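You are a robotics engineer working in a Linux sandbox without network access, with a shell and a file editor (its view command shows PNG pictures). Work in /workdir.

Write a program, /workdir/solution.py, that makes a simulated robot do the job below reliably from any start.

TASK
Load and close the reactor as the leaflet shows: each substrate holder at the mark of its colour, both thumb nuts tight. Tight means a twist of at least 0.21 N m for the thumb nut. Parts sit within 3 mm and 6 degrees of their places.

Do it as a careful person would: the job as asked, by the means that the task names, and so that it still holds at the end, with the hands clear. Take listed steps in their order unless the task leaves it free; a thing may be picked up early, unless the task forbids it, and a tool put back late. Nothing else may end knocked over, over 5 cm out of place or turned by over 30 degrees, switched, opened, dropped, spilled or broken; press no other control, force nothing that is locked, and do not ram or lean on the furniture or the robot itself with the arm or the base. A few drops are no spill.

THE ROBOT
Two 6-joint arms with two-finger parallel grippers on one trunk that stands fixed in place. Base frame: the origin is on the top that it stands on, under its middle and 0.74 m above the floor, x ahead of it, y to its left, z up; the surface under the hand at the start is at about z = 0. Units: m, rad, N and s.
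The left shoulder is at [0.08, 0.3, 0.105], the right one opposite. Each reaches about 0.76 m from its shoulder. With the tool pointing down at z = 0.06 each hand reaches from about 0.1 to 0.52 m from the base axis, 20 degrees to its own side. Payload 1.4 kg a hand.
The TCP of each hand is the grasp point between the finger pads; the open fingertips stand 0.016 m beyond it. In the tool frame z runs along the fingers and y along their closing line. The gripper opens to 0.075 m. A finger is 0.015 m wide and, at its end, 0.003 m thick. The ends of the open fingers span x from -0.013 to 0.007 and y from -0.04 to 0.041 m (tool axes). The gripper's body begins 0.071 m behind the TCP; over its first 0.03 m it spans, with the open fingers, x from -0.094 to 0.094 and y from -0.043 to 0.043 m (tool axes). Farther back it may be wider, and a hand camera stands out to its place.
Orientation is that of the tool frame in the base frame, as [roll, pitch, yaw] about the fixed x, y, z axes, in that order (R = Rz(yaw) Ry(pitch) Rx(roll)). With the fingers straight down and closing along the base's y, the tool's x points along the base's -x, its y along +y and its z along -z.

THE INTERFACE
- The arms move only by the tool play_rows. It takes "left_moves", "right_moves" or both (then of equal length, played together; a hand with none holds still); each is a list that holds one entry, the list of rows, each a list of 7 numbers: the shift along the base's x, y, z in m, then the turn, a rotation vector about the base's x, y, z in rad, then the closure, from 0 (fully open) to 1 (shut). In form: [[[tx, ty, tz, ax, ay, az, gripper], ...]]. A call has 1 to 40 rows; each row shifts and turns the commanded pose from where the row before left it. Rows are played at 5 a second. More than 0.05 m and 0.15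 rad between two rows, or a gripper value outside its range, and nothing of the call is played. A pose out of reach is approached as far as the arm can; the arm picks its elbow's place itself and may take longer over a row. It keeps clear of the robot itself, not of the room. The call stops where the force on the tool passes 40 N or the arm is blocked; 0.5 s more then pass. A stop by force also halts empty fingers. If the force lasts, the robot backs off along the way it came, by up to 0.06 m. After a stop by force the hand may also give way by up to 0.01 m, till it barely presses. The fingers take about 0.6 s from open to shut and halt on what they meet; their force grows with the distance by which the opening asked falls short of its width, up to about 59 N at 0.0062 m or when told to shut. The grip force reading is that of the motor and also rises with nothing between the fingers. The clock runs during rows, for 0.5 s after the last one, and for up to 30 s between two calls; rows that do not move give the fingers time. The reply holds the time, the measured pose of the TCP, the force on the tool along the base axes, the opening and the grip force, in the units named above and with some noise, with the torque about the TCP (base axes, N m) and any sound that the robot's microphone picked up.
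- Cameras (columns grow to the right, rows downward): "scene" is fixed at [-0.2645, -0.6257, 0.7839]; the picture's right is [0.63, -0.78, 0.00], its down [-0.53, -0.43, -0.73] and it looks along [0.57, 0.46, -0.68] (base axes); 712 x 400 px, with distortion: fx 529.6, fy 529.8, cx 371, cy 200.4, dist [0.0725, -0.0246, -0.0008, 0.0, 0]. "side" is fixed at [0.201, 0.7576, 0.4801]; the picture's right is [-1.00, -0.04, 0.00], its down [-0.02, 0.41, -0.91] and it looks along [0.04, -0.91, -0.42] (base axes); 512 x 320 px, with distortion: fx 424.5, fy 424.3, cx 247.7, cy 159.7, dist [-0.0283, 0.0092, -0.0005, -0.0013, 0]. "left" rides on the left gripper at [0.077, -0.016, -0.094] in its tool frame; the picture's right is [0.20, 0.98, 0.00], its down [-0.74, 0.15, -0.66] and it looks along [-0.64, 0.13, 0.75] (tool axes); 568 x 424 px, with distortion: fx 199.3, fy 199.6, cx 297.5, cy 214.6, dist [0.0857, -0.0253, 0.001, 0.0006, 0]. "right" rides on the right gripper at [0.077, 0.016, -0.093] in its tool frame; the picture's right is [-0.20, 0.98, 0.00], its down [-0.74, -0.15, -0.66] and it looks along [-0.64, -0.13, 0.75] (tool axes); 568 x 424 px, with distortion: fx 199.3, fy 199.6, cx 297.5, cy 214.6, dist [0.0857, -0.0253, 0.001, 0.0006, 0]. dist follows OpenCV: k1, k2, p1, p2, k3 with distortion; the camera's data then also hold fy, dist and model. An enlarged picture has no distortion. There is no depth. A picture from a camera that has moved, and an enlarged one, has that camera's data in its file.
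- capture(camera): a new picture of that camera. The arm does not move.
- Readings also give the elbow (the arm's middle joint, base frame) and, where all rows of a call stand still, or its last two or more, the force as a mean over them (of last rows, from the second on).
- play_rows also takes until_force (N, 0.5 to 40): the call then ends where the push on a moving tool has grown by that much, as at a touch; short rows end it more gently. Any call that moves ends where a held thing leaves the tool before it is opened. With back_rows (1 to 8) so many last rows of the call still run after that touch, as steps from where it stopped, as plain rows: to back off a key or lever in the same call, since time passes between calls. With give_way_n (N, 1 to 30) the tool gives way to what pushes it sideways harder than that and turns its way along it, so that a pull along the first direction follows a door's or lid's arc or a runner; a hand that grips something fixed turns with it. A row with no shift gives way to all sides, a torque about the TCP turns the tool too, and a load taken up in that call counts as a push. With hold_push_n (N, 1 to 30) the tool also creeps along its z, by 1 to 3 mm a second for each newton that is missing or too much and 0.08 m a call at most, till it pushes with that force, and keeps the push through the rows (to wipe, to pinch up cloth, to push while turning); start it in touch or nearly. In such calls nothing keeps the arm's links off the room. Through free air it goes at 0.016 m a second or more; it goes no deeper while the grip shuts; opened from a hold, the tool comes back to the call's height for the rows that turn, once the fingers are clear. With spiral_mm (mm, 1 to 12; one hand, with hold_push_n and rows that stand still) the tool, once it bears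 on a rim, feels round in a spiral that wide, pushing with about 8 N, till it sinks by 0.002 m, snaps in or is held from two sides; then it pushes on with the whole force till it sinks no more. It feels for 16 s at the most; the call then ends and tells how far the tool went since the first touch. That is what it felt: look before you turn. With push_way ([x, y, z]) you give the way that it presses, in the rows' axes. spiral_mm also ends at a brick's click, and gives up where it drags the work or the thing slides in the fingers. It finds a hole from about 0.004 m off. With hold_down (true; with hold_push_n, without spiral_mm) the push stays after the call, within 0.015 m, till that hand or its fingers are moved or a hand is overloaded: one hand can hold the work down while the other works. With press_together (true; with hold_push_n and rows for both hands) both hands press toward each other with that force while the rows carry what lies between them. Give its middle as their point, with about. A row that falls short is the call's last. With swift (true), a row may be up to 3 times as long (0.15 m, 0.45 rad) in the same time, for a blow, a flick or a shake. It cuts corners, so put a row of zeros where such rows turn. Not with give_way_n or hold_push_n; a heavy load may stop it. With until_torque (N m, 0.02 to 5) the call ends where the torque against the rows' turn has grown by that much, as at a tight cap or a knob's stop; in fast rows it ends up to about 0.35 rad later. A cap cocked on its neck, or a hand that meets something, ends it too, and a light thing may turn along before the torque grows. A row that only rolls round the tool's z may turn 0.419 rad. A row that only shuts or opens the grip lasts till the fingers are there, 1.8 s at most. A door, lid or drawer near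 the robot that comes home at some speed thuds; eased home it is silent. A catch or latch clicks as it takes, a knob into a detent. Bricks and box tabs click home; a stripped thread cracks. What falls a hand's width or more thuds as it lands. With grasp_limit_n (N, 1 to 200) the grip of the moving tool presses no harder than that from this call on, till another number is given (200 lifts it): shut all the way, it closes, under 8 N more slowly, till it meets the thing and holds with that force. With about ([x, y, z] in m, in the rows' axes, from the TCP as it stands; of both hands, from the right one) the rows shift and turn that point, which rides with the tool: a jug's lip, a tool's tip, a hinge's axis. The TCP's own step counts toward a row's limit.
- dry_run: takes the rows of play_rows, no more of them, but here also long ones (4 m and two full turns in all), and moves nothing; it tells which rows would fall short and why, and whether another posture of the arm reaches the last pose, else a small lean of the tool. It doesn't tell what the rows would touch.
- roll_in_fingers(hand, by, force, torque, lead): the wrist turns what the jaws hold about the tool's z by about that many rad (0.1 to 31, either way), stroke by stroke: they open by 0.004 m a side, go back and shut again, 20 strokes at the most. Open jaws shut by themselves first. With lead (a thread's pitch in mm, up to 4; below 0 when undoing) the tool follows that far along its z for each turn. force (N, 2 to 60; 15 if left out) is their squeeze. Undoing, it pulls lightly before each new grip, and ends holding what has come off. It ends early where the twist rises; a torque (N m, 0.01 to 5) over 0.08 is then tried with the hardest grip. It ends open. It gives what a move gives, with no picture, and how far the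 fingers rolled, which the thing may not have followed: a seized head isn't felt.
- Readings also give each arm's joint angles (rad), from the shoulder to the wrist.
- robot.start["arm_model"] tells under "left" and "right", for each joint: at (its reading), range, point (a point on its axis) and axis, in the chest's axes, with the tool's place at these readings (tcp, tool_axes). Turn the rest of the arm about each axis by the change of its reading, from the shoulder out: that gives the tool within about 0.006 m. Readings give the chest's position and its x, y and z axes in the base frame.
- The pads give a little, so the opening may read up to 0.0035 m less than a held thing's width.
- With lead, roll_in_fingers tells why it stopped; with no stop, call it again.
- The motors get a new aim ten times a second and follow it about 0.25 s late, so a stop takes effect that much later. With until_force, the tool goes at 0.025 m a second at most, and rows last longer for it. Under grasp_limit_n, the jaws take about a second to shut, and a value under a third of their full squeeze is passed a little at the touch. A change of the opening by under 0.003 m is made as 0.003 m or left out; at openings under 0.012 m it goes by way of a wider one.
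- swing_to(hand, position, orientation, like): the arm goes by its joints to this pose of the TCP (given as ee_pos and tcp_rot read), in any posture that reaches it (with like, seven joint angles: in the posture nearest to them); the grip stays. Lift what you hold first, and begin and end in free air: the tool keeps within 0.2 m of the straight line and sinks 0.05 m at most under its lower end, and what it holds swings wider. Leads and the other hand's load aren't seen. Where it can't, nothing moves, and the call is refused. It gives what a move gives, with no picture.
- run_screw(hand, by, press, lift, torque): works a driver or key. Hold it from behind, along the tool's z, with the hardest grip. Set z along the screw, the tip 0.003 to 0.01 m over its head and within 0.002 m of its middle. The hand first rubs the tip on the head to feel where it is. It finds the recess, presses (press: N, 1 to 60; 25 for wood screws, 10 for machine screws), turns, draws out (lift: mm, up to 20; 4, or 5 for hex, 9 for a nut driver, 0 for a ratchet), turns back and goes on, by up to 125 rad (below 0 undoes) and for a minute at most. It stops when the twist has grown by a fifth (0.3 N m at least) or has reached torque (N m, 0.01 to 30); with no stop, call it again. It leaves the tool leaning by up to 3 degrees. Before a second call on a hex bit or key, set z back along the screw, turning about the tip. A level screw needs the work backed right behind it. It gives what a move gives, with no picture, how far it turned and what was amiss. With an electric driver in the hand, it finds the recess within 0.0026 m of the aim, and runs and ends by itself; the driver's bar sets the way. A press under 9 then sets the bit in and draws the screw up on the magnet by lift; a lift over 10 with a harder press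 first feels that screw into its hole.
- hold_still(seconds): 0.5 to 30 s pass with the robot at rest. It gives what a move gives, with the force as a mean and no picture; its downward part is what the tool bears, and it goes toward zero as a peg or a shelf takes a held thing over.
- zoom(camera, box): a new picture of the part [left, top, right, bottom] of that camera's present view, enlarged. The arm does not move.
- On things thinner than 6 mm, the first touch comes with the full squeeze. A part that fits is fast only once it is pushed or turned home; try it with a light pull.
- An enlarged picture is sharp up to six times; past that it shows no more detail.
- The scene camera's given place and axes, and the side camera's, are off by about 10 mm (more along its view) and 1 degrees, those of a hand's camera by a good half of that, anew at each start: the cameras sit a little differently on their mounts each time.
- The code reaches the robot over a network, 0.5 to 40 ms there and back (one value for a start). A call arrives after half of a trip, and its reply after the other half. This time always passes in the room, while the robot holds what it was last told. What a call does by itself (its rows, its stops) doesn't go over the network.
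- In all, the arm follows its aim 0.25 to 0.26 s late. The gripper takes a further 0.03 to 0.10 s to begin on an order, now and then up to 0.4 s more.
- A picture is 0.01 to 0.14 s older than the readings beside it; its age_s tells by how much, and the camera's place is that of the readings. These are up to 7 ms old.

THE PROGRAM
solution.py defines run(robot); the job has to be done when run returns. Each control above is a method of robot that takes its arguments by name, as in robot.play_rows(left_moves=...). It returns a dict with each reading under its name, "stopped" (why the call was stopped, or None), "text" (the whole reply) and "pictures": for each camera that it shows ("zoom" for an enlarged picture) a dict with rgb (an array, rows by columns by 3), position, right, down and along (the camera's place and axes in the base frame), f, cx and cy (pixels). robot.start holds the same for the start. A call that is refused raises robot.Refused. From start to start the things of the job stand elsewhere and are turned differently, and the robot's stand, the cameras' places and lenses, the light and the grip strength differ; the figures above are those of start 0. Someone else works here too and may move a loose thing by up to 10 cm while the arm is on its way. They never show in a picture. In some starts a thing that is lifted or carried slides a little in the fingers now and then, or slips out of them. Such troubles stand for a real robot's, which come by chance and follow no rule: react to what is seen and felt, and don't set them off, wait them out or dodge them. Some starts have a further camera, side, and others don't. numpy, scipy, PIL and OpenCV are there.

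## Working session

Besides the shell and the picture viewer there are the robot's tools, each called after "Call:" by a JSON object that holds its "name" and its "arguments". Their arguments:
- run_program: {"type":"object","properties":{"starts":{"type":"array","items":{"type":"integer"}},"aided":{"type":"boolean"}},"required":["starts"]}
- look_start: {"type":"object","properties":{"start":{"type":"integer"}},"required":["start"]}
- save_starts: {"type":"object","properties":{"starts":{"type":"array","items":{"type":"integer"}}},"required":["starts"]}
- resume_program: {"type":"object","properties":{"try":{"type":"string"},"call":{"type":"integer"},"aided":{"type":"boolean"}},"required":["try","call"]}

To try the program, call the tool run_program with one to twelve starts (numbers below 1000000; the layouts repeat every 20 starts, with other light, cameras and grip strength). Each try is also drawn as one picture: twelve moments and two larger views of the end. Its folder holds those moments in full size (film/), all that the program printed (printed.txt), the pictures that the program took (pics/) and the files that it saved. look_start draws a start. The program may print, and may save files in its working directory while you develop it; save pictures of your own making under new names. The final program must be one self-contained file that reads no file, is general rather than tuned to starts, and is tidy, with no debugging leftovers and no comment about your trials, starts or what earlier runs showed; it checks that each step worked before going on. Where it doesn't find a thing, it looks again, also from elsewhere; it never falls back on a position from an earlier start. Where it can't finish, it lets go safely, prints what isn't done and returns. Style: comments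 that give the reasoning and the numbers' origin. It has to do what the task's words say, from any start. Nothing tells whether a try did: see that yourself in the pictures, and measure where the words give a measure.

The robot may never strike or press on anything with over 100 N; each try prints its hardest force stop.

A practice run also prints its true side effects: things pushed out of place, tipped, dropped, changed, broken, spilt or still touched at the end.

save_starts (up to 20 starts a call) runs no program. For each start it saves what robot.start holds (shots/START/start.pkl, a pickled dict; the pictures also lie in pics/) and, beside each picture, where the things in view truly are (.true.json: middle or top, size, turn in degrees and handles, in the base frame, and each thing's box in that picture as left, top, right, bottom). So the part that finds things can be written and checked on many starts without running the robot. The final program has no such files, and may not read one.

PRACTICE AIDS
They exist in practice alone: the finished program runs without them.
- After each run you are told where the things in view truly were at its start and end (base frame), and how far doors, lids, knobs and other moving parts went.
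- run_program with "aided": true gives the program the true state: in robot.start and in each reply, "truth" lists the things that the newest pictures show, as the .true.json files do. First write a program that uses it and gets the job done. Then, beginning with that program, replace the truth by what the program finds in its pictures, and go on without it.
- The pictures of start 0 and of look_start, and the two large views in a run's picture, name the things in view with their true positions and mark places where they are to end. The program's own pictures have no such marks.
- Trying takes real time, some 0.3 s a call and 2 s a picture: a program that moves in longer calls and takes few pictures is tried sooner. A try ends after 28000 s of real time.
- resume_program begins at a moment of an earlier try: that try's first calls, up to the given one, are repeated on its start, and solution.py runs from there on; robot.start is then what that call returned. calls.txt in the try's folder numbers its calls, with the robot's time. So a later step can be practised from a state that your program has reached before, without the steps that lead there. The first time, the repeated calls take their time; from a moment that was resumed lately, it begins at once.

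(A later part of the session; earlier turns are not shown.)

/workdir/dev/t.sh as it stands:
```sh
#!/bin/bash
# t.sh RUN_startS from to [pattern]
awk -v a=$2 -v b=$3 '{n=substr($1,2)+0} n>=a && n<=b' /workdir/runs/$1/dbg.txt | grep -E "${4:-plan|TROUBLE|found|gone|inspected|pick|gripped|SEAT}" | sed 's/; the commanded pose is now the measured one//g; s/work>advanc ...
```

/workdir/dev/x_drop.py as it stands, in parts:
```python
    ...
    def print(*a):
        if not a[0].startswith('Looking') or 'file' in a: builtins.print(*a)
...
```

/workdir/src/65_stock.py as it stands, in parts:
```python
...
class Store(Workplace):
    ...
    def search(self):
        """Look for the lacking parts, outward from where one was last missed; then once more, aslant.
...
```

```bash
cd /workdir && for s in "180 790 830" "184 884 925" "186 710 750" "187 589 630" "190 590 630"; do set -- $s; echo "== $1"; W=150 dev/t.sh 037_start$1 $2 $3 'plan|TROUBLE|found|inspected|gripped|fingers' | head -10; done
```

```text
== 180
[790 1363s] inspected thumb nut [ 318.76 -421.62 16.52] [ 0. -0. 1.] 0.993
[790 1363s] plan thumb nut right cost 0.575 end 0 lean -5 None
[797 1375s] fingers 0 0.0298
[797 1375s] gripped 0.0298 [ 0.03 -0.63 -0.49 1.25 0.32 0.11]
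[799 1377s] TROUBLE the right arm stopped: stopped in row 8 (right hand): the held thing left the tool move_part>insert>bring>lift>rise>glide>steer>pl
[802 1382s] fingers 0.03 0.0301
[807 1390s] found thumb nut [ 318.85 -423.97 13.96] [-0.01 0. 1. ] 1
[813 1399s] inspected thumb nut [ 316.52 -421.27 16.51] [-0. -0. 1.] 0.9838
[813 1399s] plan thumb nut right cost 0.5751 end 0 lean -5 None
[820 1412s] fingers 0 0.0298
== 184
[884 1526s] inspected thumb nut [ 287.45 -513.95 16.51] [-0. -0. 1.] 0.9878
[884 1526s] plan thumb nut right cost 0.56 end 0 lean -5 None
[891 1537s] fingers 0 0.031
[891 1537s] gripped 0.031 [-0.84 -1.09 -0.64 1. -0.81 -0.1 ]
[893 1540s] TROUBLE the right arm stopped: stopped in row 8 (right hand): the held thing left the tool move_part>insert>bring>lift>rise>glide>steer>pl
[896 1544s] fingers 0.03 0.03
[901 1551s] found thumb nut [ 287.35 -514.41 16.56] [0.01 0. 1. ] 1
[911 1580s] inspected thumb nut [ 288.65 -510.94 16.52] [0. 0. 1.] 1
[911 1580s] plan thumb nut right cost 0.5603 end 0 lean -5 None
[918 1595s] fingers 0 0.0289
== 186
[710 1165s] inspected thumb nut [ 229.13 -425.07 16.52] [ 0. -0. 1.] 0.9859
[710 1165s] plan thumb nut right cost 0.3622 end 0 lean 0 None
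[717 1177s] fingers 0 0.0308
[717 1177s] gripped 0.0308 [ 0.55 -0.42 -0.17 0.8 -2.08 1.72]
[719 1180s] TROUBLE the right arm stopped: stopped in row 8 (right hand): the held thing left the tool move_part>insert>bring>lift>rise>glide>steer>pl
[722 1184s] fingers 0.03 0.03
[727 1193s] found thumb nut [ 230.22 -421.81 16.66] [-0. 0.01 1. ] 1
[734 1211s] inspected thumb nut [ 228.47 -417.77 16.52] [ 0. -0. 1.] 0.9815
[734 1211s] plan thumb nut right cost 0.3623 end 0 lean 0 None
[741 1224s] fingers 0 0.0289
== 187
[596 1051s] fingers 0 0.0336
[596 1051s] gripped 0.0336 [ 0.33 0.04 0.77 -1.87 -4.7 -4.48]
[598 1054s] TROUBLE the right arm stopped: stopped in row 8 (right hand): the held thing left the tool move_part>insert>bring>lift>rise>glide>steer>pl
[601 1058s] fingers 0.03 0.03
[609 1073s] found clamp bar [ 389.81 -282.77 23.87] [-0.03 0.03 1. ] 1 []
[612 1082s] inspected clamp bar [ 387.41 -285.24 23.56] [-0.01 -0. 1. ] 0.7772
[612 1082s] plan clamp bar right cost 1.315 end 0 lean -15 None
[619 1096s] fingers 0 0.0336
[619 1096s] gripped 0.0336 [0.85 0.57 0.37 0.62 1.1 0.31]
== 190
[596 1065s] fingers 0 0.0426
[596 1065s] gripped 0.0426 [-0.64 0.54 -0.19 -4.56 -3.55 -1.75]
[599 1070s] TROUBLE the right arm stopped: stopped in row 6 (right hand): the held thing left the tool move_part>insert>bring>go_to_first>follow>play
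[602 1074s] fingers 0.03 0.0299
[611 1090s] found lid [300.79 99.03 19.11] [ 0.01 -0. 1. ] 1
[613 1093s] inspected lid [296.92 100.87 20.58] [-0. 0. 1.] 0.947
[613 1093s] plan lid right cost 0.9771 end 0 lean 10 None
[622 1117s] fingers 0 0.0428
[622 1117s] gripped 0.0428 [ 0.69 -0.86 -0.52 2.79 0.62 -1.28]
```

```bash
cd /workdir && python - <<'E'
import glob,re,collections
out=collections.defaultdict(list)
for f in sorted(glob.glob('runs/03[457]_start*/dbg.txt')):
    L=open(f).read().split('\n'); name=None
    for i,l in enumerate(L):
        m=re.search(r'\] plan (.*?) (left|right) cost',l)
        if m: name=m.group(1).split()[-1]
        m=re.search(r'^\[(\d+) .*gripped (\S+)',l)
        if m:
            c=int(m.group(1))
            slip=any('left the tool' in x and 'TROUBLE' in x and int(x[1:].split()[0])<=c+6 for x in L[i:i+30])
            out[name].append((round(float(m.group(2))*1e3,1),slip,f[5:17]))
for k,v in out.items():
    print(k,len(v),'slips',[(a,c) for a,b,c in v if b])
    print('   ',sorted(collections.Counter(a for a,b,c in v if not b).items()))
E
grep -E "^\[(89[0-4]) " runs/037_start184/dbg.txt | cut -c1-190
```

```text
liner 142 slips [(34.6, '034_start137')]
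    [(34.3, 1), (34.4, 8), (34.5, 22), (34.6, 20), (34.7, 35), (34.8, 34), (34.9, 5), (35.0, 12), (35.1, 2), (35.2, 1), (35.3, 1)]
holder 132 slips []
    [(21.5, 4), (21.6, 9), (21.7, 18), (21.8, 16), (21.9, 16), (22.0, 16), (22.1, 25), (22.2, 4), (22.3, 8), (22.4, 8), (22.5, 4), (22.7, 1), (23.6, 1), (24.0, 1), (24.4, 1)]
lid 115 slips [(42.6, '037_start190')]
    [(42.2, 1), (42.3, 2), (42.4, 1), (42.5, 9), (42.6, 25), (42.7, 7), (42.8, 35), (42.9, 18), (43.0, 15), (43.1, 1)]
bar 41 slips [(33.6, '037_start187')]
    [(33.5, 3), (33.6, 16), (33.7, 8), (33.8, 12), (33.9, 1)]
pack 78 slips []
    [(20.1, 3), (20.2, 7), (20.3, 6), (20.4, 7), (20.5, 19), (20.6, 10), (20.7, 18), (20.8, 6), (20.9, 2)]
nut 80 slips [(31.0, '034_start133'), (29.1, '035_start151'), (29.8, '037_start180'), (31.0, '037_start184'), (30.8, '037_start186')]
    [(28.8, 2), (28.9, 6), (29.0, 14), (29.1, 7), (29.2, 1), (29.3, 1), (29.5, 1), (29.6, 1), (29.7, 3), (29.8, 11), (29.9, 7), (30.0, 3), (30.1, 1), (30.8, 5), (30.9, 2), (31.0, 10)]
[890 1536s]   steer 4 left [-3.28 -2.05  3.51 -1.41 -0.93 -3.36] [-1.17 -0.14 -0.19] trim [ 4.  0. -1. -6. -1.  8.] F [-0.1  0.5 -0.4] [0.01 0.   0.05]
[891 1537s]   fingers 0 0.031
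[891 1537s] gripped 0.031 [-0.84 -1.09 -0.64  1.   -0.81 -0.1 ]
[891 1537s]  miss [ 83.22 357.38 106.13   7.02  -0.93   0.  ] []
[891 1537s] bring 0.428 inf
[892 1539s] REPLY play_rows stopped in row 8 (right hand): the held thing left the tool; the commanded pose is now the measured one ['stopped in row 8 (right hand): the held thing left the t
[892 1539s] RESET right
[893 1540s]   reset done [ 2. -2.  0.  2.  0.  0.]
[893 1540s] TROUBLE the right arm stopped: stopped in row 8 (right hand): the held thing left the tool; the commanded pose is now the measured one work>advance>move_part>insert>bring>lift>ri
[894 1541s]   steer 2 left [ 2. -6. -7. -5.  0. -2.] [1.15 0.57 3.19] trim [ -9.  -4.  18.  -9. -10. -14.] F [-1.5 -0.7 -0.2] [0.   0.03 0.02]
```

```bash
cd /workdir; W=200 dev/t.sh 037_start197 280 345 'plan|TROUBLE|found|inspected|gripped|fingers|grip |steer' | head -40; echo; W=200 dev/t.sh 037_start188 330 380 'plan|TROUBLE|found|inspected|gripped|fingers|grip ' | head -20
```

```text
[284 568s] steer 5 left [ 2.81 -4.79 -3.56 2.56 0.73 -1.68] [-0.44 0.98 2.5 ] trim [-2. -0. -4. 5. 2. -3.] F [ 0.4 -0.8 0.5] [ 0.04 -0.03 0.05]
[285 569s] steer 3 left [-0.19 -0.79 3.44 -6.44 0.73 -1.68] [ 0.47 0.38 -0.46] trim [-2. -1. -2. 5. 2. -3.] F [-0.6 -0.3 -1.1] [ 0.04 -0.01 0.02]
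[287 572s] steer 7 left [-3.32 -1.7 2.13 -2.67 1.4 -4.34] [ 1.5 -0.41 0.04] trim [-5. -2. -0. 3. 2. -3.] F [1.7 1.5 0.5] [ 0. -0.02 -0.03]
[288 574s] steer 3 left [-1.32 -1.7 2.13 -1.67 -0.6 -2.34] [ 0.34 -0.26 0.09] trim [-5. -2. -0. 3. 2. -5.] F [ 0.8 1.1 -1.7] [0.04 0.02 0.02]
[289 575s] fingers 0 0.0348
[289 575s] gripped 0.0348 [-0.24 0.36 -0. 0.12 -1.07 -3.53]
[290 577s] steer 5 left [ 1.56 -1.89 -5.72 -0.14 -0.14 1.51] [0.34 1.8 2.31] trim [-5. -3. -4. 3. 2. -5.] F [-0.6 -1.6 -1.4] [ 0.03 -0.02 -0.01]
[293 590s] grip 0.9039 [ 2.3 -0.04 -0.13 -0.84 43.33 -4.36]
[293 590s] TROUBLE the right arm cannot reach there move_part>set_down>settle>glide>within_reach
[294 592s] steer 2 left [ 0. -1. 6. -2. 0. -2.] [-0.33 -0.18 -1.37] trim [ 2. -1. -4. 0. 2. 3.] F [1.4 0.5 0.5] [ 0.01 0. -0.01]
[295 594s] steer 2 left [-3. 1. 0. 0. 0. 0.] [ 0.11 -0.5 -0.11] trim [-5. -1. -6. 8. -2. -7.] F [ 0. 0.2 -0.5] [ 0.01 -0.03 0.01]
[296 596s] steer 5 left [ 0.69 9.33 -4.34 2.19 0.18 1.69] [ 0.79 -0.3 -0.36] trim [-5. 6. -9. 9. -2. -7.] F [-0.1 -0.3 -2.6] [-0.01 -0.05 -0.01]
[299 607s] grip 0.9686 [-0.08 -0.03 0.17 0.13 -0.35 0.5 ]
[300 612s] steer 15 left [-1.94 6.58 1.78 -3.78 1.82 2.67] [-0.21 -0.57 -1.03] trim [-8. 1. -2. -1. 7. -8.] F [-0.8 -0.2 -0.5] [-0.02 0. -0.03]
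[301 614s] steer 5 left [ 0.26 11.78 0.89 -22.97 -10.31 2.86] [ 0.44 1.95 -5.37] trim [-8. 1. -2. -1. 7. -8.] F [-0.6 -1.1 1.7] [-0.02 -0.01 -0.01]
[302 616s] steer 2 left [ 0. 1. 0. -2. 0. 2.] [ 0.1 0.13 -0.38] trim [-8. 1. -2. -1. 7. -8.] F [-0.4 0.7 -2.2] [-0.01 -0.01 -0.02]
[303 617s] fingers 0.052 0.0514
[304 620s] steer 12 left [-3.05 3. 2.21 -8.12 -2.58 -3.2 ] [ 0.22 0.05 -1.81] trim [-11. 3. -1. -7. 5. -10.] F [-0.4 -1.8 -1.1] [-0.01 -0.02 0.02]
[308 630s] inspected liner [ 205.22 -344.09 26.04] [-0. -0. 1.] 0.9519
[308 630s] plan liner right cost 0.3153 end 0 lean 0 None
[312 638s] steer 5 left [ 0.46 -9.26 1.99 -5.59 -3.19 -4.42] [1.05 0.01 0.66] trim [ -6. 6. 2. -14. -4. -5.] F [ 1.6 -1.4 -0.1] [-0.03 0.01 0.02]
[314 640s] steer 4 left [ 2.34 -6.56 -0.68 1.54 -0.25 2.33] [0.34 0.38 1.07] trim [ -4. 1. 2. -13. -4. -5.] F [ 1.5 -0.2 0. ] [-0.05 0.02 -0.03]
[315 641s] fingers 0 0.0348
[315 641s] gripped 0.0348 [-0.19 0.6 -0.56 -0.58 -0.47 1.99]
[316 643s] steer 5 left [-2.54 9.25 -4.83 5.57 -1.99 -1.54] [-0.21 -0.03 0.07] trim [-4. 8. -2. -9. -4. -5.] F [-0.9 0. -1.3] [ 0. -0.04 0.01]
[318 650s] steer 4 left [-0.77 -5.9 -1.03 -1.48 -4.53 0.56] [0.37 0.65 2.28] trim [-5. -3. 1. -9. -4. -6.] F [-1.1 0.3 -2.2] [ 0.01 -0.07 -0.05]
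[320 650s] grip 0.9081 [-0.51 0.04 -0.92 -5.3 4.65 -1.38]
[321 653s] steer 3 left [ 2.61 2.69 3.48 -2.02 1.04 0.76] [-0.6 0.5 -1.77] trim [ -5. -1. 4. -10. -3. -6.] F [ 1.2 1.2 -1.2] [ 0.02 -0.02 -0.01]
[323 653s] grip 0.9627 [ 0. -0.02 -0.01 0.29 0.16 -0.88]
[324 655s] steer 4 left [ 0. 9.9 6. -5. 0. 2. ] [-0.19 -0.12 -4.57] trim [ -5. -1. 4. -10. -3. -6.] F [-0.4 0.9 0.4] [-0.05 0.01 0.04]
[326 655s] grip 0.8958 [-0.09 0. -0.02 0.41 -3.83 -0.36]
[327 660s] steer 17 left [ 1.57 -3.97 -4.9 -0.29 -2.31 -21.37] [0.02 1.11 2.58] trim [ -5. -1. 4. -10. -3. -6.] F [0.9 0. 3.4] [-0.03 0.08 -0.18]
[329 660s] grip 0.8552 [-0.23 -0.08 0.23 1.45 -2.66 0.2 ]
[330 664s] steer 17 left [ 3.55 5.17 2.61 -8.5 5.83 -22.43] [ 0.08 0.38 -2.46] trim [ -5. -1. 4. -10. -3. -6.] F [-1.3 0.7 4.6] [-0.01 0.02 -0.15]
[332 664s] grip 0.7986 [ 0.01 0.01 0.01 -0.55 0.34 0.19]
[333 669s] steer 17 left [ -2.69 -16.29 -9.07 7.41 -1.8 -26.67] [ 0.1 -0.32 7.38] trim [ -5. -1. 4. -10. -3. -6.] F [-0.5 0.1 -0.5] [ 0.12 0.02 -0.16]
[335 669s] grip 0.8826 [-0.26 -0.02 0.2 -0.2 -3.37 -0.01]
[336 674s] steer 17 left [ -2.73 1.81 -3.6 6.87 -0.9 -23.73] [-1.3 -0.97 0.36] trim [ -5. -1. 4. -10. -3. -6.] F [0.3 0.2 3.9] [ 0.05 0.12 -0.04]
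[338 674s] grip 0.9141 [ 0.01 -0.01 0.01 0.05 0.49 0. ]
[339 678s] steer 17 left [ 2.22 7.09 -2.78 -4.79 0.42 -22.78] [ 0.39 1.05 -1.44] trim [ -5. -1. 4. -10. -3. -6.] F [-1.7 0.1 10.2] [-0.08 -0.12 -0.23]

[333 559s] inspected orange holder [202.5 151.07 12.14] [-1. 0.04 -0.02] 0.8483
[333 559s] plan orange holder left cost 6.465 end 0 lean 60 (([0.18, 0.02, 0.03]), ([0., 0., 1.]))
[343 580s] fingers 0 0.0221
[343 580s] gripped 0.0221 [-0.42 1.07 0.1 0.66 1.36 -5.49]
[344 582s] TROUBLE no clear way for the left arm move_part>set_down>go_to_first
[348 591s] grip 0.8635 [ 0.44 0.2 0.09 -0.55 11.91 -2.95]
[352 599s] fingers 0.04 0.0401
[360 620s] inspected orange holder [202.39 137.36 30.04] [0. 0. 1.] 0.7941
[360 620s] plan orange holder right cost 1.417 end 0 lean 10 None
[372 648s] fingers 0 0.0224
[372 648s] gripped 0.0224 [ 0.24 0.41 -2.91 -2.04 -0.44 0.15]
[377 658s] grip 0.8157 [ 0.22 -0.07 -0.18 0.1 19.94 -0.06]
[380 660s] grip 0.8494 [ 0.04 -0.02 -0. 0.4 -0.6 0.18]
```

```bash
cd /workdir && cmp solution.py dev/final_v1.py && python dev/lint.py
```

```text
once: []
attr never loaded: set()
funcs never used: ['run']
undefined: set()
False [] 0
```

Call:
{"name": "run_program", "arguments": {"starts": [200,201,202,203,207,208,210,211,214,215,216,218], "aided": false}}

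```text
start 200: the program ran to its end; ended at 2034 s after 1097 calls; force stops 0; side effects: none; picture: runs/038_start200/film.png
truly, at the start (base frame, m): reactor block middle [0.291, -0.193, 0.058], turned 179.0 degrees; white liner middle [0.416, 0.227, 0.034], turned 11.0 degrees; blue substrate holder middle [0.24, 0.14, 0.038], turned -96.0 degrees; liner lid middle [0.298, 0.206, 0.021], turned -179.0 degrees; white liner middle [0.389, 0.124, 0.034], turned -96.0 degrees; orange substrate holder middle [0.232, 0.068, 0.038], turned -96.0 degrees; liner lid middle [0.315, 0.132, 0.021], turned -96.0 degrees; white liner middle [0.381, 0.051, 0.034], turned -96.0 degrees; green substrate holder middle [0.248, 0.213, 0.038], turned -96.0 degrees; liner lid middle [0.306, 0.06, 0.021], turned -96.0 degrees; clamp bar middle [0.353, -0.397, 0.024], turned -82.0 degrees; disc spring pack middle [0.218, -0.315, 0.014], turned -123.0 degrees; disc spring pack middle [0.3, -0.407, 0.014], turned -101.0 degrees; thumb nut middle [0.232, -0.491, 0.017], turned -163.0 degrees; thumb nut middle [0.3, -0.505, 0.017], turned -16.0 degrees; clamp board middle [0.304, -0.404, 0.01], turned -82.0 degrees
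truly, at the end (base frame, m): reactor block middle [0.291, -0.192, 0.058], turned 179.0 degrees; white liner middle [0.235, -0.192, 0.046], turned 137.0 degrees; blue substrate holder middle [0.347, -0.194, 0.054], turned -151.0 degrees; liner lid middle [0.291, -0.193, 0.077], turned -41.0 degrees; white liner middle [0.291, -0.193, 0.046], turned 83.0 degrees; orange substrate holder middle [0.292, -0.192, 0.054], turned -112.0 degrees; liner lid middle [0.347, -0.194, 0.077], turned -149.0 degrees; white liner middle [0.347, -0.193, 0.046], turned -134.0 degrees; green substrate holder middle [0.234, -0.192, 0.054], turned -178.0 degrees; liner lid middle [0.235, -0.191, 0.077], turned 114.0 degrees; clamp bar middle [0.291, -0.192, 0.093], turned -1.0 degrees; disc spring pack middle [0.389, -0.195, 0.103], turned 52.0 degrees; disc spring pack middle [0.193, -0.19, 0.103], turned 46.0 degrees; thumb nut middle [0.193, -0.191, 0.117], turned 159.0 degrees; thumb nut middle [0.389, -0.194, 0.117], turned 140.0 degrees; blue t-shirt middle [0.237, 0.423, 0.044], its own corners (two of the hem, then the upper outer ends) [[0.143, 0.414, 0.003], [0.247, 0.441, 0.002], [0.156, 0.294, 0.012], [0.168, 0.482, 0.001]], the middle of its top edge [0.347, 0.39, 0.005], 12% lying open
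Looking again: the right arm stopped: stopped in row 26 (right hand): the held thing left the tool; the commanded pose is now the measured one.
The reactor is loaded and closed.

start 201: the program ran to its end; ended at 2037 s after 1090 calls; force stops 0; side effects: none; picture: runs/038_start201/film.png
truly, at the start (base frame, m): reactor block middle [0.323, -0.102, 0.058], turned 71.0 degrees; white liner middle [0.367, 0.278, 0.034], turned 39.0 degrees; blue substrate holder middle [0.224, 0.197, 0.038], turned -35.0 degrees; liner lid middle [0.285, 0.256, 0.021], turned 108.0 degrees; white liner middle [0.38, 0.186, 0.034], turned -94.0 degrees; orange substrate holder middle [0.23, 0.097, 0.038], turned -90.0 degrees; liner lid middle [0.305, 0.17, 0.021], turned -90.0 degrees; white liner middle [0.458, 0.127, 0.018], turned 95.0 degrees; green substrate holder middle [0.23, 0.243, 0.038], turned -90.0 degrees; liner lid middle [0.305, 0.097, 0.021], turned -90.0 degrees; clamp bar middle [0.345, -0.385, 0.024], turned -90.0 degrees; disc spring pack middle [0.255, -0.295, 0.014], turned -90.0 degrees; disc spring pack middle [0.405, -0.306, 0.006], turned -21.0 degrees; thumb nut middle [0.198, -0.37, 0.013], turned -31.0 degrees; thumb nut middle [0.286, -0.479, 0.017], turned -145.0 degrees; reactor leaflet middle [0.562, -0.307, 0.133], turned -84.0 degrees
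truly, at the end (base frame, m): reactor block middle [0.323, -0.101, 0.058], turned 72.0 degrees; white liner middle [0.323, -0.102, 0.046], turned -2.0 degrees; blue substrate holder middle [0.305, -0.154, 0.054], turned -58.0 degrees; liner lid middle [0.34, -0.048, 0.077], turned 41.0 degrees; white liner middle [0.305, -0.155, 0.046], turned 13.0 degrees; orange substrate holder middle [0.323, -0.103, 0.054], turned 88.0 degrees; liner lid middle [0.323, -0.102, 0.077], turned -53.0 degrees; white liner middle [0.341, -0.049, 0.046], turned -30.0 degrees; green substrate holder middle [0.342, -0.048, 0.054], turned 31.0 degrees; liner lid middle [0.305, -0.155, 0.077], turned -129.0 degrees; clamp bar middle [0.323, -0.102, 0.093], turned 72.0 degrees; disc spring pack middle [0.292, -0.194, 0.102], turned -46.0 degrees; disc spring pack middle [0.353, -0.008, 0.103], turned 21.0 degrees; thumb nut middle [0.354, -0.008, 0.117], turned -126.0 degrees; thumb nut middle [0.292, -0.194, 0.117], turned -68.0 degrees; blue t-shirt middle [0.237, 0.473, 0.044], its own corners (two of the hem, then the upper outer ends) [[0.143, 0.464, 0.003], [0.247, 0.491, 0.002], [0.156, 0.344, 0.012], [0.168, 0.532, 0.001]], the middle of its top edge [0.347, 0.44, 0.005], 12% lying open
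The reactor is loaded and closed.

start 202: the program ran to its end; ended at 1804 s after 1022 calls; force stops 0; side effects: none; picture: runs/038_start202/film.png
truly, at the start (base frame, m): reactor block middle [0.339, -0.022, 0.058], turned 13.0 degrees; white liner middle [0.461, 0.328, 0.034], turned 66.0 degrees; blue substrate holder middle [0.286, 0.221, 0.038], turned -89.0 degrees; liner lid middle [0.379, 0.296, 0.021], turned -89.0 degrees; white liner middle [0.434, 0.251, 0.034], turned -6.0 degrees; orange substrate holder middle [0.271, 0.147, 0.038], turned 171.0 degrees; liner lid middle [0.361, 0.222, 0.021], turned -89.0 degrees; white liner middle [0.437, 0.15, 0.034], turned -89.0 degrees; green substrate holder middle [0.3, 0.282, 0.038], turned 150.0 degrees; liner lid middle [0.362, 0.149, 0.021], turned -89.0 degrees; clamp bar middle [0.402, -0.336, 0.024], turned -87.0 degrees; disc spring pack middle [0.317, -0.221, 0.014], turned -43.0 degrees; disc spring pack middle [0.246, -0.267, 0.006], turned 36.0 degrees; thumb nut middle [0.243, -0.328, 0.009], turned -18.0 degrees; thumb nut middle [0.316, -0.43, 0.017], turned -87.0 degrees; clamp board middle [0.352, -0.338, 0.01], turned -87.0 degrees
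truly, at the end (base frame, m): reactor block middle [0.339, -0.022, 0.058], turned 13.0 degrees; white liner middle [0.394, -0.009, 0.046], turned 39.0 degrees; blue substrate holder middle [0.285, -0.033, 0.054], turned 81.0 degrees; liner lid middle [0.394, -0.01, 0.077], turned 19.0 degrees; white liner middle [0.339, -0.022, 0.046], turned -45.0 degrees; orange substrate holder middle [0.34, -0.021, 0.054], turned 160.0 degrees; liner lid middle [0.339, -0.022, 0.077], turned -112.0 degrees; white liner middle [0.285, -0.034, 0.046], turned -126.0 degrees; green substrate holder middle [0.395, -0.009, 0.054], turned 109.0 degrees; liner lid middle [0.285, -0.034, 0.077], turned -103.0 degrees; clamp bar middle [0.338, -0.022, 0.093], turned 13.0 degrees; disc spring pack middle [0.243, -0.045, 0.102], turned 12.0 degrees; disc spring pack middle [0.434, 0.0, 0.103], turned 98.0 degrees; thumb nut middle [0.243, -0.044, 0.117], turned 116.0 degrees; thumb nut middle [0.434, 0.0, 0.117], turned -69.0 degrees; blue t-shirt middle [0.287, 0.523, 0.044], its own corners (two of the hem, then the upper outer ends) [[0.193, 0.514, 0.003], [0.297, 0.541, 0.002], [0.206, 0.394, 0.012], [0.218, 0.582, 0.001]], the middle of its top edge [0.397, 0.49, 0.005], 12% lying open
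The reactor is loaded and closed.

start 203: the program ran to its end; ended at 1833 s after 1004 calls; force stops 0; side effects: none; picture: runs/038_start203/film.png
truly, at the start (base frame, m): reactor block middle [0.298, -0.094, 0.058], turned -88.0 degrees; white liner middle [0.379, 0.224, 0.034], turned 140.0 degrees; blue substrate holder middle [0.217, 0.2, 0.038], turned -63.0 degrees; liner lid middle [0.284, 0.288, 0.019], turned 27.0 degrees; white liner middle [0.401, 0.155, 0.034], turned 87.0 degrees; orange substrate holder middle [0.23, 0.097, 0.038], turned -90.0 degrees; liner lid middle [0.305, 0.17, 0.021], turned -90.0 degrees; white liner middle [0.38, 0.097, 0.034], turned -90.0 degrees; green substrate holder middle [0.214, 0.257, 0.038], turned -115.0 degrees; liner lid middle [0.305, 0.097, 0.021], turned -90.0 degrees; clamp bar middle [0.31, -0.372, 0.024], turned -87.0 degrees; disc spring pack middle [0.216, -0.286, 0.014], turned -87.0 degrees; disc spring pack middle [0.402, -0.371, 0.006], turned 101.0 degrees; thumb nut middle [0.411, -0.428, 0.009], turned -120.0 degrees; thumb nut middle [0.224, -0.466, 0.017], turned -87.0 degrees; reactor leaflet middle [0.568, -0.332, 0.133], turned -93.0 degrees
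truly, at the end (base frame, m): reactor block middle [0.298, -0.094, 0.058], turned -88.0 degrees; white liner middle [0.3, -0.149, 0.046], turned 36.0 degrees; blue substrate holder middle [0.296, -0.038, 0.054], turned -133.0 degrees; liner lid middle [0.3, -0.15, 0.077], turned -124.0 degrees; white liner middle [0.299, -0.093, 0.046], turned 57.0 degrees; orange substrate holder middle [0.298, -0.094, 0.054], turned 92.0 degrees; liner lid middle [0.299, -0.093, 0.077], turned -109.0 degrees; white liner middle [0.297, -0.038, 0.046], turned 42.0 degrees; green substrate holder middle [0.299, -0.15, 0.054], turned -148.0 degrees; liner lid middle [0.296, -0.037, 0.078], turned 48.0 degrees; clamp bar middle [0.298, -0.094, 0.093], turned 92.0 degrees; disc spring pack middle [0.301, -0.192, 0.102], turned 45.0 degrees; disc spring pack middle [0.295, 0.004, 0.103], turned 6.0 degrees; thumb nut middle [0.296, 0.004, 0.118], turned -164.0 degrees; thumb nut middle [0.301, -0.192, 0.117], turned -67.0 degrees; blue t-shirt middle [0.237, 0.473, 0.044], its own corners (two of the hem, then the upper outer ends) [[0.143, 0.464, 0.003], [0.247, 0.491, 0.002], [0.156, 0.344, 0.012], [0.168, 0.532, 0.001]], the middle of its top edge [0.347, 0.44, 0.005], 12% lying open
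The reactor is loaded and closed.

start 207: the program ran to its end; ended at 2048 s after 1098 calls; force stops 0; side effects: none; picture: runs/038_start207/film.png
truly, at the start (base frame, m): reactor block middle [0.324, 0.018, 0.058], turned -168.0 degrees; white liner middle [0.435, 0.353, 0.034], turned 141.0 degrees; blue substrate holder middle [0.281, 0.298, 0.038], turned 84.0 degrees; liner lid middle [0.355, 0.343, 0.021], turned -90.0 degrees; white liner middle [0.461, 0.272, 0.034], turned -143.0 degrees; orange substrate holder middle [0.257, 0.244, 0.038], turned -151.0 degrees; liner lid middle [0.38, 0.272, 0.021], turned -24.0 degrees; white liner middle [0.43, 0.197, 0.034], turned -90.0 degrees; green substrate holder middle [0.323, 0.414, 0.012], turned 179.0 degrees; liner lid middle [0.355, 0.197, 0.021], turned -90.0 degrees; clamp bar middle [0.395, -0.285, 0.024], turned -90.0 degrees; disc spring pack middle [0.24, -0.186, 0.011], turned -85.0 degrees; disc spring pack middle [0.246, -0.248, 0.01], turned -77.0 degrees; thumb nut middle [0.245, -0.357, 0.01], turned 166.0 degrees; thumb nut middle [0.305, -0.375, 0.017], turned -90.0 degrees; liner board middle [0.355, 0.27, 0.004], turned -90.0 degrees
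truly, at the end (base frame, m): reactor block middle [0.324, 0.018, 0.058], turned -168.0 degrees; white liner middle [0.27, 0.007, 0.046], turned -91.0 degrees; blue substrate holder middle [0.378, 0.031, 0.054], turned 45.0 degrees; liner lid middle [0.269, 0.007, 0.077], turned 43.0 degrees; white liner middle [0.324, 0.018, 0.046], turned -40.0 degrees; orange substrate holder middle [0.324, 0.019, 0.054], turned 158.0 degrees; liner lid middle [0.323, 0.018, 0.077], turned -77.0 degrees; white liner middle [0.379, 0.03, 0.046], turned -136.0 degrees; green substrate holder middle [0.27, 0.006, 0.054], turned -147.0 degrees; liner lid middle [0.379, 0.031, 0.077], turned -135.0 degrees; clamp bar middle [0.323, 0.018, 0.093], turned -168.0 degrees; disc spring pack middle [0.228, -0.002, 0.103], turned 71.0 degrees; disc spring pack middle [0.419, 0.039, 0.103], turned -76.0 degrees; thumb nut middle [0.42, 0.039, 0.117], turned 36.0 degrees; thumb nut middle [0.228, -0.002, 0.117], turned -128.0 degrees; blue t-shirt middle [0.287, 0.572, 0.044], its own corners (two of the hem, then the upper outer ends) [[0.193, 0.564, 0.003], [0.297, 0.591, 0.002], [0.207, 0.443, 0.012], [0.218, 0.632, 0.001]], the middle of its top edge [0.397, 0.54, 0.005], 12% lying open
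The reactor is loaded and closed.

start 208: the program ran to its end; ended at 1709 s after 1021 calls; force stops 0; side effects: none; picture: runs/038_start208/film.png
truly, at the start (base frame, m): reactor block middle [0.326, -0.048, 0.058], turned 94.0 degrees; white liner middle [0.421, 0.3, 0.034], turned -85.0 degrees; blue substrate holder middle [0.278, 0.215, 0.038], turned -85.0 degrees; liner lid middle [0.347, 0.294, 0.021], turned -85.0 degrees; white liner middle [0.428, 0.228, 0.034], turned -85.0 degrees; orange substrate holder middle [0.207, 0.15, 0.012], turned 91.0 degrees; liner lid middle [0.353, 0.221, 0.021], turned -85.0 degrees; white liner middle [0.434, 0.155, 0.034], turned -85.0 degrees; green substrate holder middle [0.255, 0.28, 0.038], turned 53.0 degrees; liner lid middle [0.359, 0.149, 0.021], turned -85.0 degrees; clamp bar middle [0.411, -0.327, 0.024], turned -86.0 degrees; disc spring pack middle [0.315, -0.244, 0.014], turned -86.0 degrees; disc spring pack middle [0.242, -0.275, 0.006], turned 132.0 degrees; thumb nut middle [0.241, -0.354, 0.009], turned -40.0 degrees; thumb nut middle [0.277, -0.418, 0.017], turned 81.0 degrees; clamp board middle [0.361, -0.331, 0.01], turned -86.0 degrees
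truly, at the end (base frame, m): reactor block middle [0.326, -0.047, 0.058], turned 93.0 degrees; white liner middle [0.323, 0.009, 0.046], turned -120.0 degrees; blue substrate holder middle [0.33, -0.104, 0.054], turned -178.0 degrees; liner lid middle [0.323, 0.008, 0.078], turned -117.0 degrees; white liner middle [0.326, -0.047, 0.046], turned -145.0 degrees; orange substrate holder middle [0.327, -0.047, 0.054], turned -166.0 degrees; liner lid middle [0.326, -0.047, 0.078], turned -111.0 degrees; white liner middle [0.33, -0.103, 0.046], turned -114.0 degrees; green substrate holder middle [0.324, 0.008, 0.054], turned -11.0 degrees; liner lid middle [0.33, -0.104, 0.078], turned -160.0 degrees; clamp bar middle [0.325, -0.046, 0.094], turned 93.0 degrees; disc spring pack middle [0.321, 0.051, 0.103], turned 119.0 degrees; disc spring pack middle [0.331, -0.146, 0.103], turned -57.0 degrees; thumb nut middle [0.332, -0.145, 0.118], turned 28.0 degrees; thumb nut middle [0.321, 0.051, 0.118], turned -131.0 degrees; blue t-shirt middle [0.287, 0.523, 0.044], its own corners (two of the hem, then the upper outer ends) [[0.193, 0.514, 0.003], [0.297, 0.541, 0.002], [0.206, 0.394, 0.012], [0.218, 0.582, 0.001]], the middle of its top edge [0.397, 0.49, 0.005], 12% lying open
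Looking again: no clear way for the left arm.
Looking again: the right arm stopped: stopped in row 15 (right hand): the arm was blocked; the commanded pose is now the measured one.
Looking again: the thumb nut is caught.
The reactor is loaded and closed.

start 210: the program ran to its end; ended at 2075 s after 1110 calls; force stops 0; side effects: none; picture: runs/038_start210/film.png
truly, at the start (base frame, m): reactor block middle [0.354, -0.241, 0.058], turned -2.0 degrees; white liner middle [0.465, 0.271, 0.018], turned 178.0 degrees; blue substrate holder middle [0.407, 0.161, 0.038], turned 112.0 degrees; liner lid middle [0.264, 0.12, 0.021], turned 98.0 degrees; white liner middle [0.503, 0.096, 0.018], turned 82.0 degrees; orange substrate holder middle [0.28, 0.047, 0.038], turned -90.0 degrees; liner lid middle [0.355, 0.12, 0.021], turned -90.0 degrees; white liner middle [0.43, 0.047, 0.034], turned -90.0 degrees; green substrate holder middle [0.262, 0.206, 0.038], turned -133.0 degrees; liner lid middle [0.368, 0.046, 0.021], turned -116.0 degrees; clamp bar middle [0.4, -0.443, 0.024], turned -88.0 degrees; disc spring pack middle [0.242, -0.335, 0.006], turned 68.0 degrees; disc spring pack middle [0.447, -0.422, 0.011], turned -139.0 degrees; thumb nut middle [0.349, -0.463, 0.017], turned -49.0 degrees; thumb nut middle [0.266, -0.522, 0.017], turned 71.0 degrees; blue t-shirt middle [0.287, 0.423, 0.044], its own corners (two of the hem, then the upper outer ends) [[0.193, 0.414, 0.003], [0.297, 0.441, 0.002], [0.206, 0.294, 0.012], [0.218, 0.482, 0.001]], the middle of its top edge [0.397, 0.39, 0.005], 12% lying open
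truly, at the end (base frame, m): reactor block middle [0.354, -0.241, 0.058], turned -2.0 degrees; white liner middle [0.41, -0.242, 0.046], turned 153.0 degrees; blue substrate holder middle [0.298, -0.24, 0.054], turned -178.0 degrees; liner lid middle [0.41, -0.243, 0.077], turned -97.0 degrees; white liner middle [0.354, -0.241, 0.046], turned -175.0 degrees; orange substrate holder middle [0.353, -0.242, 0.054], turned -137.0 degrees; liner lid middle [0.353, -0.241, 0.077], turned -104.0 degrees; white liner middle [0.298, -0.239, 0.046], turned -159.0 degrees; green substrate holder middle [0.411, -0.242, 0.054], turned 109.0 degrees; liner lid middle [0.298, -0.239, 0.078], turned -106.0 degrees; clamp bar middle [0.354, -0.24, 0.093], turned -2.0 degrees; disc spring pack middle [0.256, -0.238, 0.103], turned 124.0 degrees; disc spring pack middle [0.451, -0.243, 0.102], turned -44.0 degrees; thumb nut middle [0.452, -0.244, 0.117], turned 40.0 degrees; thumb nut middle [0.256, -0.238, 0.118], turned -45.0 degrees; blue t-shirt middle [0.287, 0.423, 0.044], its own corners (two of the hem, then the upper outer ends) [[0.193, 0.414, 0.003], [0.297, 0.441, 0.002], [0.206, 0.294, 0.012], [0.218, 0.482, 0.001]], the middle of its top edge [0.397, 0.39, 0.005], 12% lying open
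Looking again: the right arm stopped: stopped in row 8 (right hand): the held thing left the tool; the commanded pose is now the measured one.
Looking again: the thumb nut has been moved.
The reactor is loaded and closed.

start 211: the program ran to its end; ended at 1857 s after 1005 calls; force stops 0; side effects: none; picture: runs/038_start211/film.png
truly, at the start (base frame, m): reactor block middle [0.272, -0.108, 0.058], turned 15.0 degrees; white liner middle [0.388, 0.257, 0.034], turned -88.0 degrees; blue substrate holder middle [0.241, 0.178, 0.038], turned -88.0 degrees; liner lid middle [0.313, 0.28, 0.021], turned -154.0 degrees; white liner middle [0.391, 0.184, 0.034], turned -88.0 degrees; orange substrate holder middle [0.222, 0.121, 0.038], turned -66.0 degrees; liner lid middle [0.33, 0.182, 0.021], turned -31.0 degrees; white liner middle [0.393, 0.111, 0.034], turned -88.0 degrees; green substrate holder middle [0.251, 0.275, 0.038], turned -38.0 degrees; liner lid middle [0.318, 0.108, 0.021], turned -88.0 degrees; clamp bar middle [0.345, -0.385, 0.024], turned -90.0 degrees; disc spring pack middle [0.265, -0.286, 0.014], turned -87.0 degrees; disc spring pack middle [0.19, -0.346, 0.011], turned -83.0 degrees; thumb nut middle [0.255, -0.41, 0.017], turned -90.0 degrees; thumb nut middle [0.402, -0.385, 0.009], turned 79.0 degrees; reactor leaflet middle [0.554, -0.362, 0.133], turned -91.0 degrees
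truly, at the end (base frame, m): reactor block middle [0.272, -0.108, 0.058], turned 15.0 degrees; white liner middle [0.326, -0.093, 0.046], turned -149.0 degrees; blue substrate holder middle [0.219, -0.122, 0.054], turned 107.0 degrees; liner lid middle [0.327, -0.093, 0.077], turned 138.0 degrees; white liner middle [0.272, -0.108, 0.046], turned -133.0 degrees; orange substrate holder middle [0.273, -0.108, 0.054], turned -98.0 degrees; liner lid middle [0.273, -0.108, 0.077], turned -58.0 degrees; white liner middle [0.218, -0.123, 0.046], turned -134.0 degrees; green substrate holder middle [0.327, -0.093, 0.054], turned -138.0 degrees; liner lid middle [0.219, -0.124, 0.077], turned 81.0 degrees; clamp bar middle [0.273, -0.108, 0.093], turned 16.0 degrees; disc spring pack middle [0.366, -0.082, 0.103], turned -9.0 degrees; disc spring pack middle [0.178, -0.135, 0.102], turned -86.0 degrees; thumb nut middle [0.367, -0.082, 0.118], turned -89.0 degrees; thumb nut middle [0.178, -0.134, 0.117], turned -114.0 degrees; blue t-shirt middle [0.237, 0.473, 0.044], its own corners (two of the hem, then the upper outer ends) [[0.143, 0.464, 0.003], [0.247, 0.491, 0.002], [0.156, 0.344, 0.012], [0.168, 0.532, 0.001]], the middle of its top edge [0.347, 0.44, 0.005], 12% lying open
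Looking again: the thumb nut has been moved.
The reactor is loaded and closed.

start 214: the program ran to its end; ended at 1842 s after 1036 calls; force stops 0; side effects: none; picture: runs/038_start214/film.png
truly, at the start (base frame, m): reactor block middle [0.315, 0.008, 0.058], turned -127.0 degrees; white liner middle [0.435, 0.38, 0.034], turned -169.0 degrees; blue substrate holder middle [0.305, 0.277, 0.038], turned -85.0 degrees; liner lid middle [0.376, 0.372, 0.021], turned -81.0 degrees; white liner middle [0.439, 0.28, 0.034], turned -152.0 degrees; orange substrate holder middle [0.311, 0.205, 0.038], turned -85.0 degrees; liner lid middle [0.379, 0.283, 0.021], turned -85.0 degrees; white liner middle [0.46, 0.217, 0.034], turned -85.0 degrees; green substrate holder middle [0.298, 0.35, 0.038], turned -85.0 degrees; liner lid middle [0.385, 0.211, 0.021], turned -85.0 degrees; clamp bar middle [0.414, -0.266, 0.024], turned -82.0 degrees; disc spring pack middle [0.291, -0.186, 0.014], turned -161.0 degrees; disc spring pack middle [0.371, -0.3, 0.014], turned 108.0 degrees; thumb nut middle [0.329, -0.303, 0.017], turned -82.0 degrees; thumb nut middle [0.287, -0.354, 0.017], turned 12.0 degrees; liner board middle [0.379, 0.283, 0.004], turned -85.0 degrees
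truly, at the end (base frame, m): reactor block middle [0.315, 0.008, 0.058], turned -127.0 degrees; white liner middle [0.281, -0.037, 0.046], turned 120.0 degrees; blue substrate holder middle [0.35, 0.053, 0.054], turned -126.0 degrees; liner lid middle [0.281, -0.037, 0.077], turned -137.0 degrees; white liner middle [0.315, 0.008, 0.046], turned 162.0 degrees; orange substrate holder middle [0.315, 0.009, 0.054], turned -119.0 degrees; liner lid middle [0.316, 0.008, 0.077], turned -123.0 degrees; white liner middle [0.349, 0.053, 0.046], turned -124.0 degrees; green substrate holder middle [0.281, -0.037, 0.054], turned -146.0 degrees; liner lid middle [0.349, 0.053, 0.077], turned -101.0 degrees; clamp bar middle [0.314, 0.008, 0.093], turned 53.0 degrees; disc spring pack middle [0.373, 0.086, 0.102], turned -146.0 degrees; disc spring pack middle [0.256, -0.071, 0.103], turned 154.0 degrees; thumb nut middle [0.374, 0.086, 0.117], turned 159.0 degrees; thumb nut middle [0.256, -0.071, 0.118], turned -13.0 degrees; blue t-shirt middle [0.287, 0.573, 0.044], its own corners (two of the hem, then the upper outer ends) [[0.193, 0.564, 0.003], [0.297, 0.591, 0.002], [0.206, 0.444, 0.012], [0.218, 0.632, 0.001]], the middle of its top edge [0.397, 0.54, 0.005], 12% lying open
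Looking again: the lid does not lie as it did.
Looking again: the lid is not where it was.
The reactor is loaded and closed.

start 215: the program ran to its end; ended at 2039 s after 1107 calls; force stops 0; side effects: none; picture: runs/038_start215/film.png
truly, at the start (base frame, m): reactor block middle [0.256, -0.09, 0.058], turned -79.0 degrees; white liner middle [0.382, 0.262, 0.034], turned -82.0 degrees; blue substrate holder middle [0.214, 0.186, 0.038], turned 166.0 degrees; liner lid middle [0.3, 0.283, 0.021], turned 178.0 degrees; white liner middle [0.393, 0.19, 0.034], turned -82.0 degrees; orange substrate holder middle [0.255, 0.096, 0.038], turned -82.0 degrees; liner lid middle [0.319, 0.179, 0.021], turned -82.0 degrees; white liner middle [0.404, 0.118, 0.034], turned -82.0 degrees; green substrate holder middle [0.246, 0.267, 0.038], turned 75.0 degrees; liner lid middle [0.329, 0.107, 0.021], turned -82.0 degrees; clamp bar middle [0.369, -0.374, 0.024], turned -89.0 degrees; disc spring pack middle [0.278, -0.286, 0.014], turned -89.0 degrees; disc spring pack middle [0.237, -0.312, 0.014], turned -146.0 degrees; thumb nut middle [0.28, -0.401, 0.017], turned -89.0 degrees; thumb nut middle [0.223, -0.437, 0.013], turned 131.0 degrees; reactor leaflet middle [0.543, -0.364, 0.133], turned -92.0 degrees
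truly, at the end (base frame, m): reactor block middle [0.255, -0.09, 0.058], turned -79.0 degrees; white liner middle [0.266, -0.145, 0.046], turned -103.0 degrees; blue substrate holder middle [0.245, -0.034, 0.054], turned 131.0 degrees; liner lid middle [0.255, -0.09, 0.077], turned -47.0 degrees; white liner middle [0.255, -0.09, 0.046], turned -136.0 degrees; orange substrate holder middle [0.254, -0.089, 0.054], turned -91.0 degrees; liner lid middle [0.265, -0.145, 0.077], turned 153.0 degrees; white liner middle [0.245, -0.035, 0.046], turned 73.0 degrees; green substrate holder middle [0.265, -0.144, 0.054], turned -43.0 degrees; liner lid middle [0.245, -0.035, 0.077], turned 97.0 degrees; clamp bar middle [0.255, -0.091, 0.093], turned 101.0 degrees; disc spring pack middle [0.237, 0.006, 0.103], turned 112.0 degrees; disc spring pack middle [0.274, -0.187, 0.103], turned -2.0 degrees; thumb nut middle [0.237, 0.006, 0.117], turned 140.0 degrees; thumb nut middle [0.273, -0.186, 0.117], turned 137.0 degrees; blue t-shirt middle [0.237, 0.473, 0.044], its own corners (two of the hem, then the upper outer ends) [[0.143, 0.464, 0.003], [0.247, 0.491, 0.002], [0.156, 0.344, 0.012], [0.168, 0.532, 0.001]], the middle of its top edge [0.347, 0.44, 0.005], 12% lying open
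Looking again: the left arm stopped: stopped in row 7 (left hand): the held thing left the tool; the commanded pose is now the measured one.
Looking again: the left arm stopped: stopped in row 6 (left hand): the held thing left the tool; the commanded pose is now the measured one.
Looking again: the lid has been moved.
The reactor is loaded and closed.

start 216: the program ran to its end; ended at 2017 s after 1163 calls; force stops 0; side effects: none; picture: runs/038_start216/film.png
truly, at the start (base frame, m): reactor block middle [0.341, -0.052, 0.058], turned -7.0 degrees; white liner middle [0.284, 0.27, 0.034], turned -15.0 degrees; blue substrate holder middle [0.28, 0.22, 0.038], turned -90.0 degrees; liner lid middle [0.355, 0.293, 0.021], turned -90.0 degrees; white liner middle [0.43, 0.22, 0.034], turned -90.0 degrees; orange substrate holder middle [0.28, 0.147, 0.038], turned -90.0 degrees; liner lid middle [0.348, 0.154, 0.021], turned 143.0 degrees; white liner middle [0.505, 0.341, 0.018], turned -87.0 degrees; green substrate holder middle [0.315, 0.367, 0.012], turned 174.0 degrees; liner lid middle [0.423, 0.156, 0.021], turned -114.0 degrees; clamp bar middle [0.398, -0.303, 0.024], turned -84.0 degrees; disc spring pack middle [0.26, -0.215, 0.014], turned -105.0 degrees; disc spring pack middle [0.348, -0.333, 0.014], turned -66.0 degrees; thumb nut middle [0.262, -0.3, 0.017], turned 118.0 degrees; thumb nut middle [0.273, -0.41, 0.017], turned 9.0 degrees; clamp board middle [0.348, -0.308, 0.01], turned -84.0 degrees
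truly, at the end (base frame, m): reactor block middle [0.341, -0.052, 0.058], turned -7.0 degrees; white liner middle [0.341, -0.052, 0.046], turned -64.0 degrees; blue substrate holder middle [0.285, -0.045, 0.054], turned -119.0 degrees; liner lid middle [0.396, -0.059, 0.077], turned 148.0 degrees; white liner middle [0.285, -0.045, 0.046], turned -149.0 degrees; orange substrate holder middle [0.341, -0.053, 0.054], turned -98.0 degrees; liner lid middle [0.285, -0.045, 0.077], turned 128.0 degrees; white liner middle [0.396, -0.059, 0.046], turned 96.0 degrees; green substrate holder middle [0.396, -0.059, 0.054], turned 52.0 degrees; liner lid middle [0.341, -0.051, 0.077], turned 11.0 degrees; clamp bar middle [0.341, -0.051, 0.093], turned -8.0 degrees; disc spring pack middle [0.244, -0.039, 0.103], turned 24.0 degrees; disc spring pack middle [0.438, -0.064, 0.103], turned 123.0 degrees; thumb nut middle [0.244, -0.039, 0.117], turned -144.0 degrees; thumb nut middle [0.438, -0.064, 0.117], turned -1.0 degrees; blue t-shirt middle [0.287, 0.523, 0.044], its own corners (two of the hem, then the upper outer ends) [[0.193, 0.514, 0.004], [0.297, 0.541, 0.002], [0.207, 0.393, 0.012], [0.218, 0.582, 0.001]], the middle of its top edge [0.397, 0.49, 0.005], 12% lying open
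The reactor is loaded and closed.

start 218: the program ran to its end; ended at 1959 s after 1129 calls; force stops 0; side effects: none; picture: runs/038_start218/film.png
truly, at the start (base frame, m): reactor block middle [0.36, -0.057, 0.058], turned -122.0 degrees; white liner middle [0.506, 0.279, 0.018], turned 88.0 degrees; blue substrate holder middle [0.28, 0.22, 0.038], turned -90.0 degrees; liner lid middle [0.252, 0.336, 0.017], turned -168.0 degrees; white liner middle [0.43, 0.22, 0.034], turned -90.0 degrees; orange substrate holder middle [0.285, 0.177, 0.038], turned -179.0 degrees; liner lid middle [0.365, 0.217, 0.021], turned -173.0 degrees; white liner middle [0.461, 0.148, 0.034], turned 15.0 degrees; green substrate holder middle [0.257, 0.264, 0.038], turned 12.0 degrees; liner lid middle [0.355, 0.147, 0.021], turned -90.0 degrees; clamp bar middle [0.395, -0.335, 0.024], turned -90.0 degrees; disc spring pack middle [0.341, -0.436, 0.014], turned -116.0 degrees; disc spring pack middle [0.242, -0.27, 0.006], turned 25.0 degrees; thumb nut middle [0.279, -0.357, 0.017], turned -173.0 degrees; thumb nut middle [0.271, -0.429, 0.017], turned -156.0 degrees; liner board middle [0.355, 0.22, 0.004], turned -90.0 degrees
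truly, at the end (base frame, m): reactor block middle [0.36, -0.057, 0.058], turned -122.0 degrees; white liner middle [0.331, -0.105, 0.046], turned 89.0 degrees; blue substrate holder middle [0.391, -0.01, 0.054], turned -64.0 degrees; liner lid middle [0.33, -0.105, 0.078], turned 35.0 degrees; white liner middle [0.359, -0.057, 0.046], turned 0.0 degrees; orange substrate holder middle [0.36, -0.057, 0.054], turned -154.0 degrees; liner lid middle [0.359, -0.057, 0.078], turned 138.0 degrees; white liner middle [0.389, -0.009, 0.046], turned -10.0 degrees; green substrate holder middle [0.332, -0.105, 0.054], turned -87.0 degrees; liner lid middle [0.389, -0.01, 0.078], turned 107.0 degrees; clamp bar middle [0.359, -0.057, 0.094], turned 58.0 degrees; disc spring pack middle [0.308, -0.14, 0.103], turned -34.0 degrees; disc spring pack middle [0.411, 0.027, 0.103], turned -44.0 degrees; thumb nut middle [0.411, 0.027, 0.118], turned -174.0 degrees; thumb nut middle [0.309, -0.14, 0.118], turned 161.0 degrees; blue t-shirt middle [0.287, 0.523, 0.044], its own corners (two of the hem, then the upper outer ends) [[0.193, 0.514, 0.003], [0.297, 0.541, 0.002], [0.206, 0.394, 0.012], [0.218, 0.582, 0.001]], the middle of its top edge [0.397, 0.49, 0.005], 12% lying open
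Looking again: the left arm cannot reach there.
Looking again: the liner has been moved.
The reactor is loaded and closed.
```

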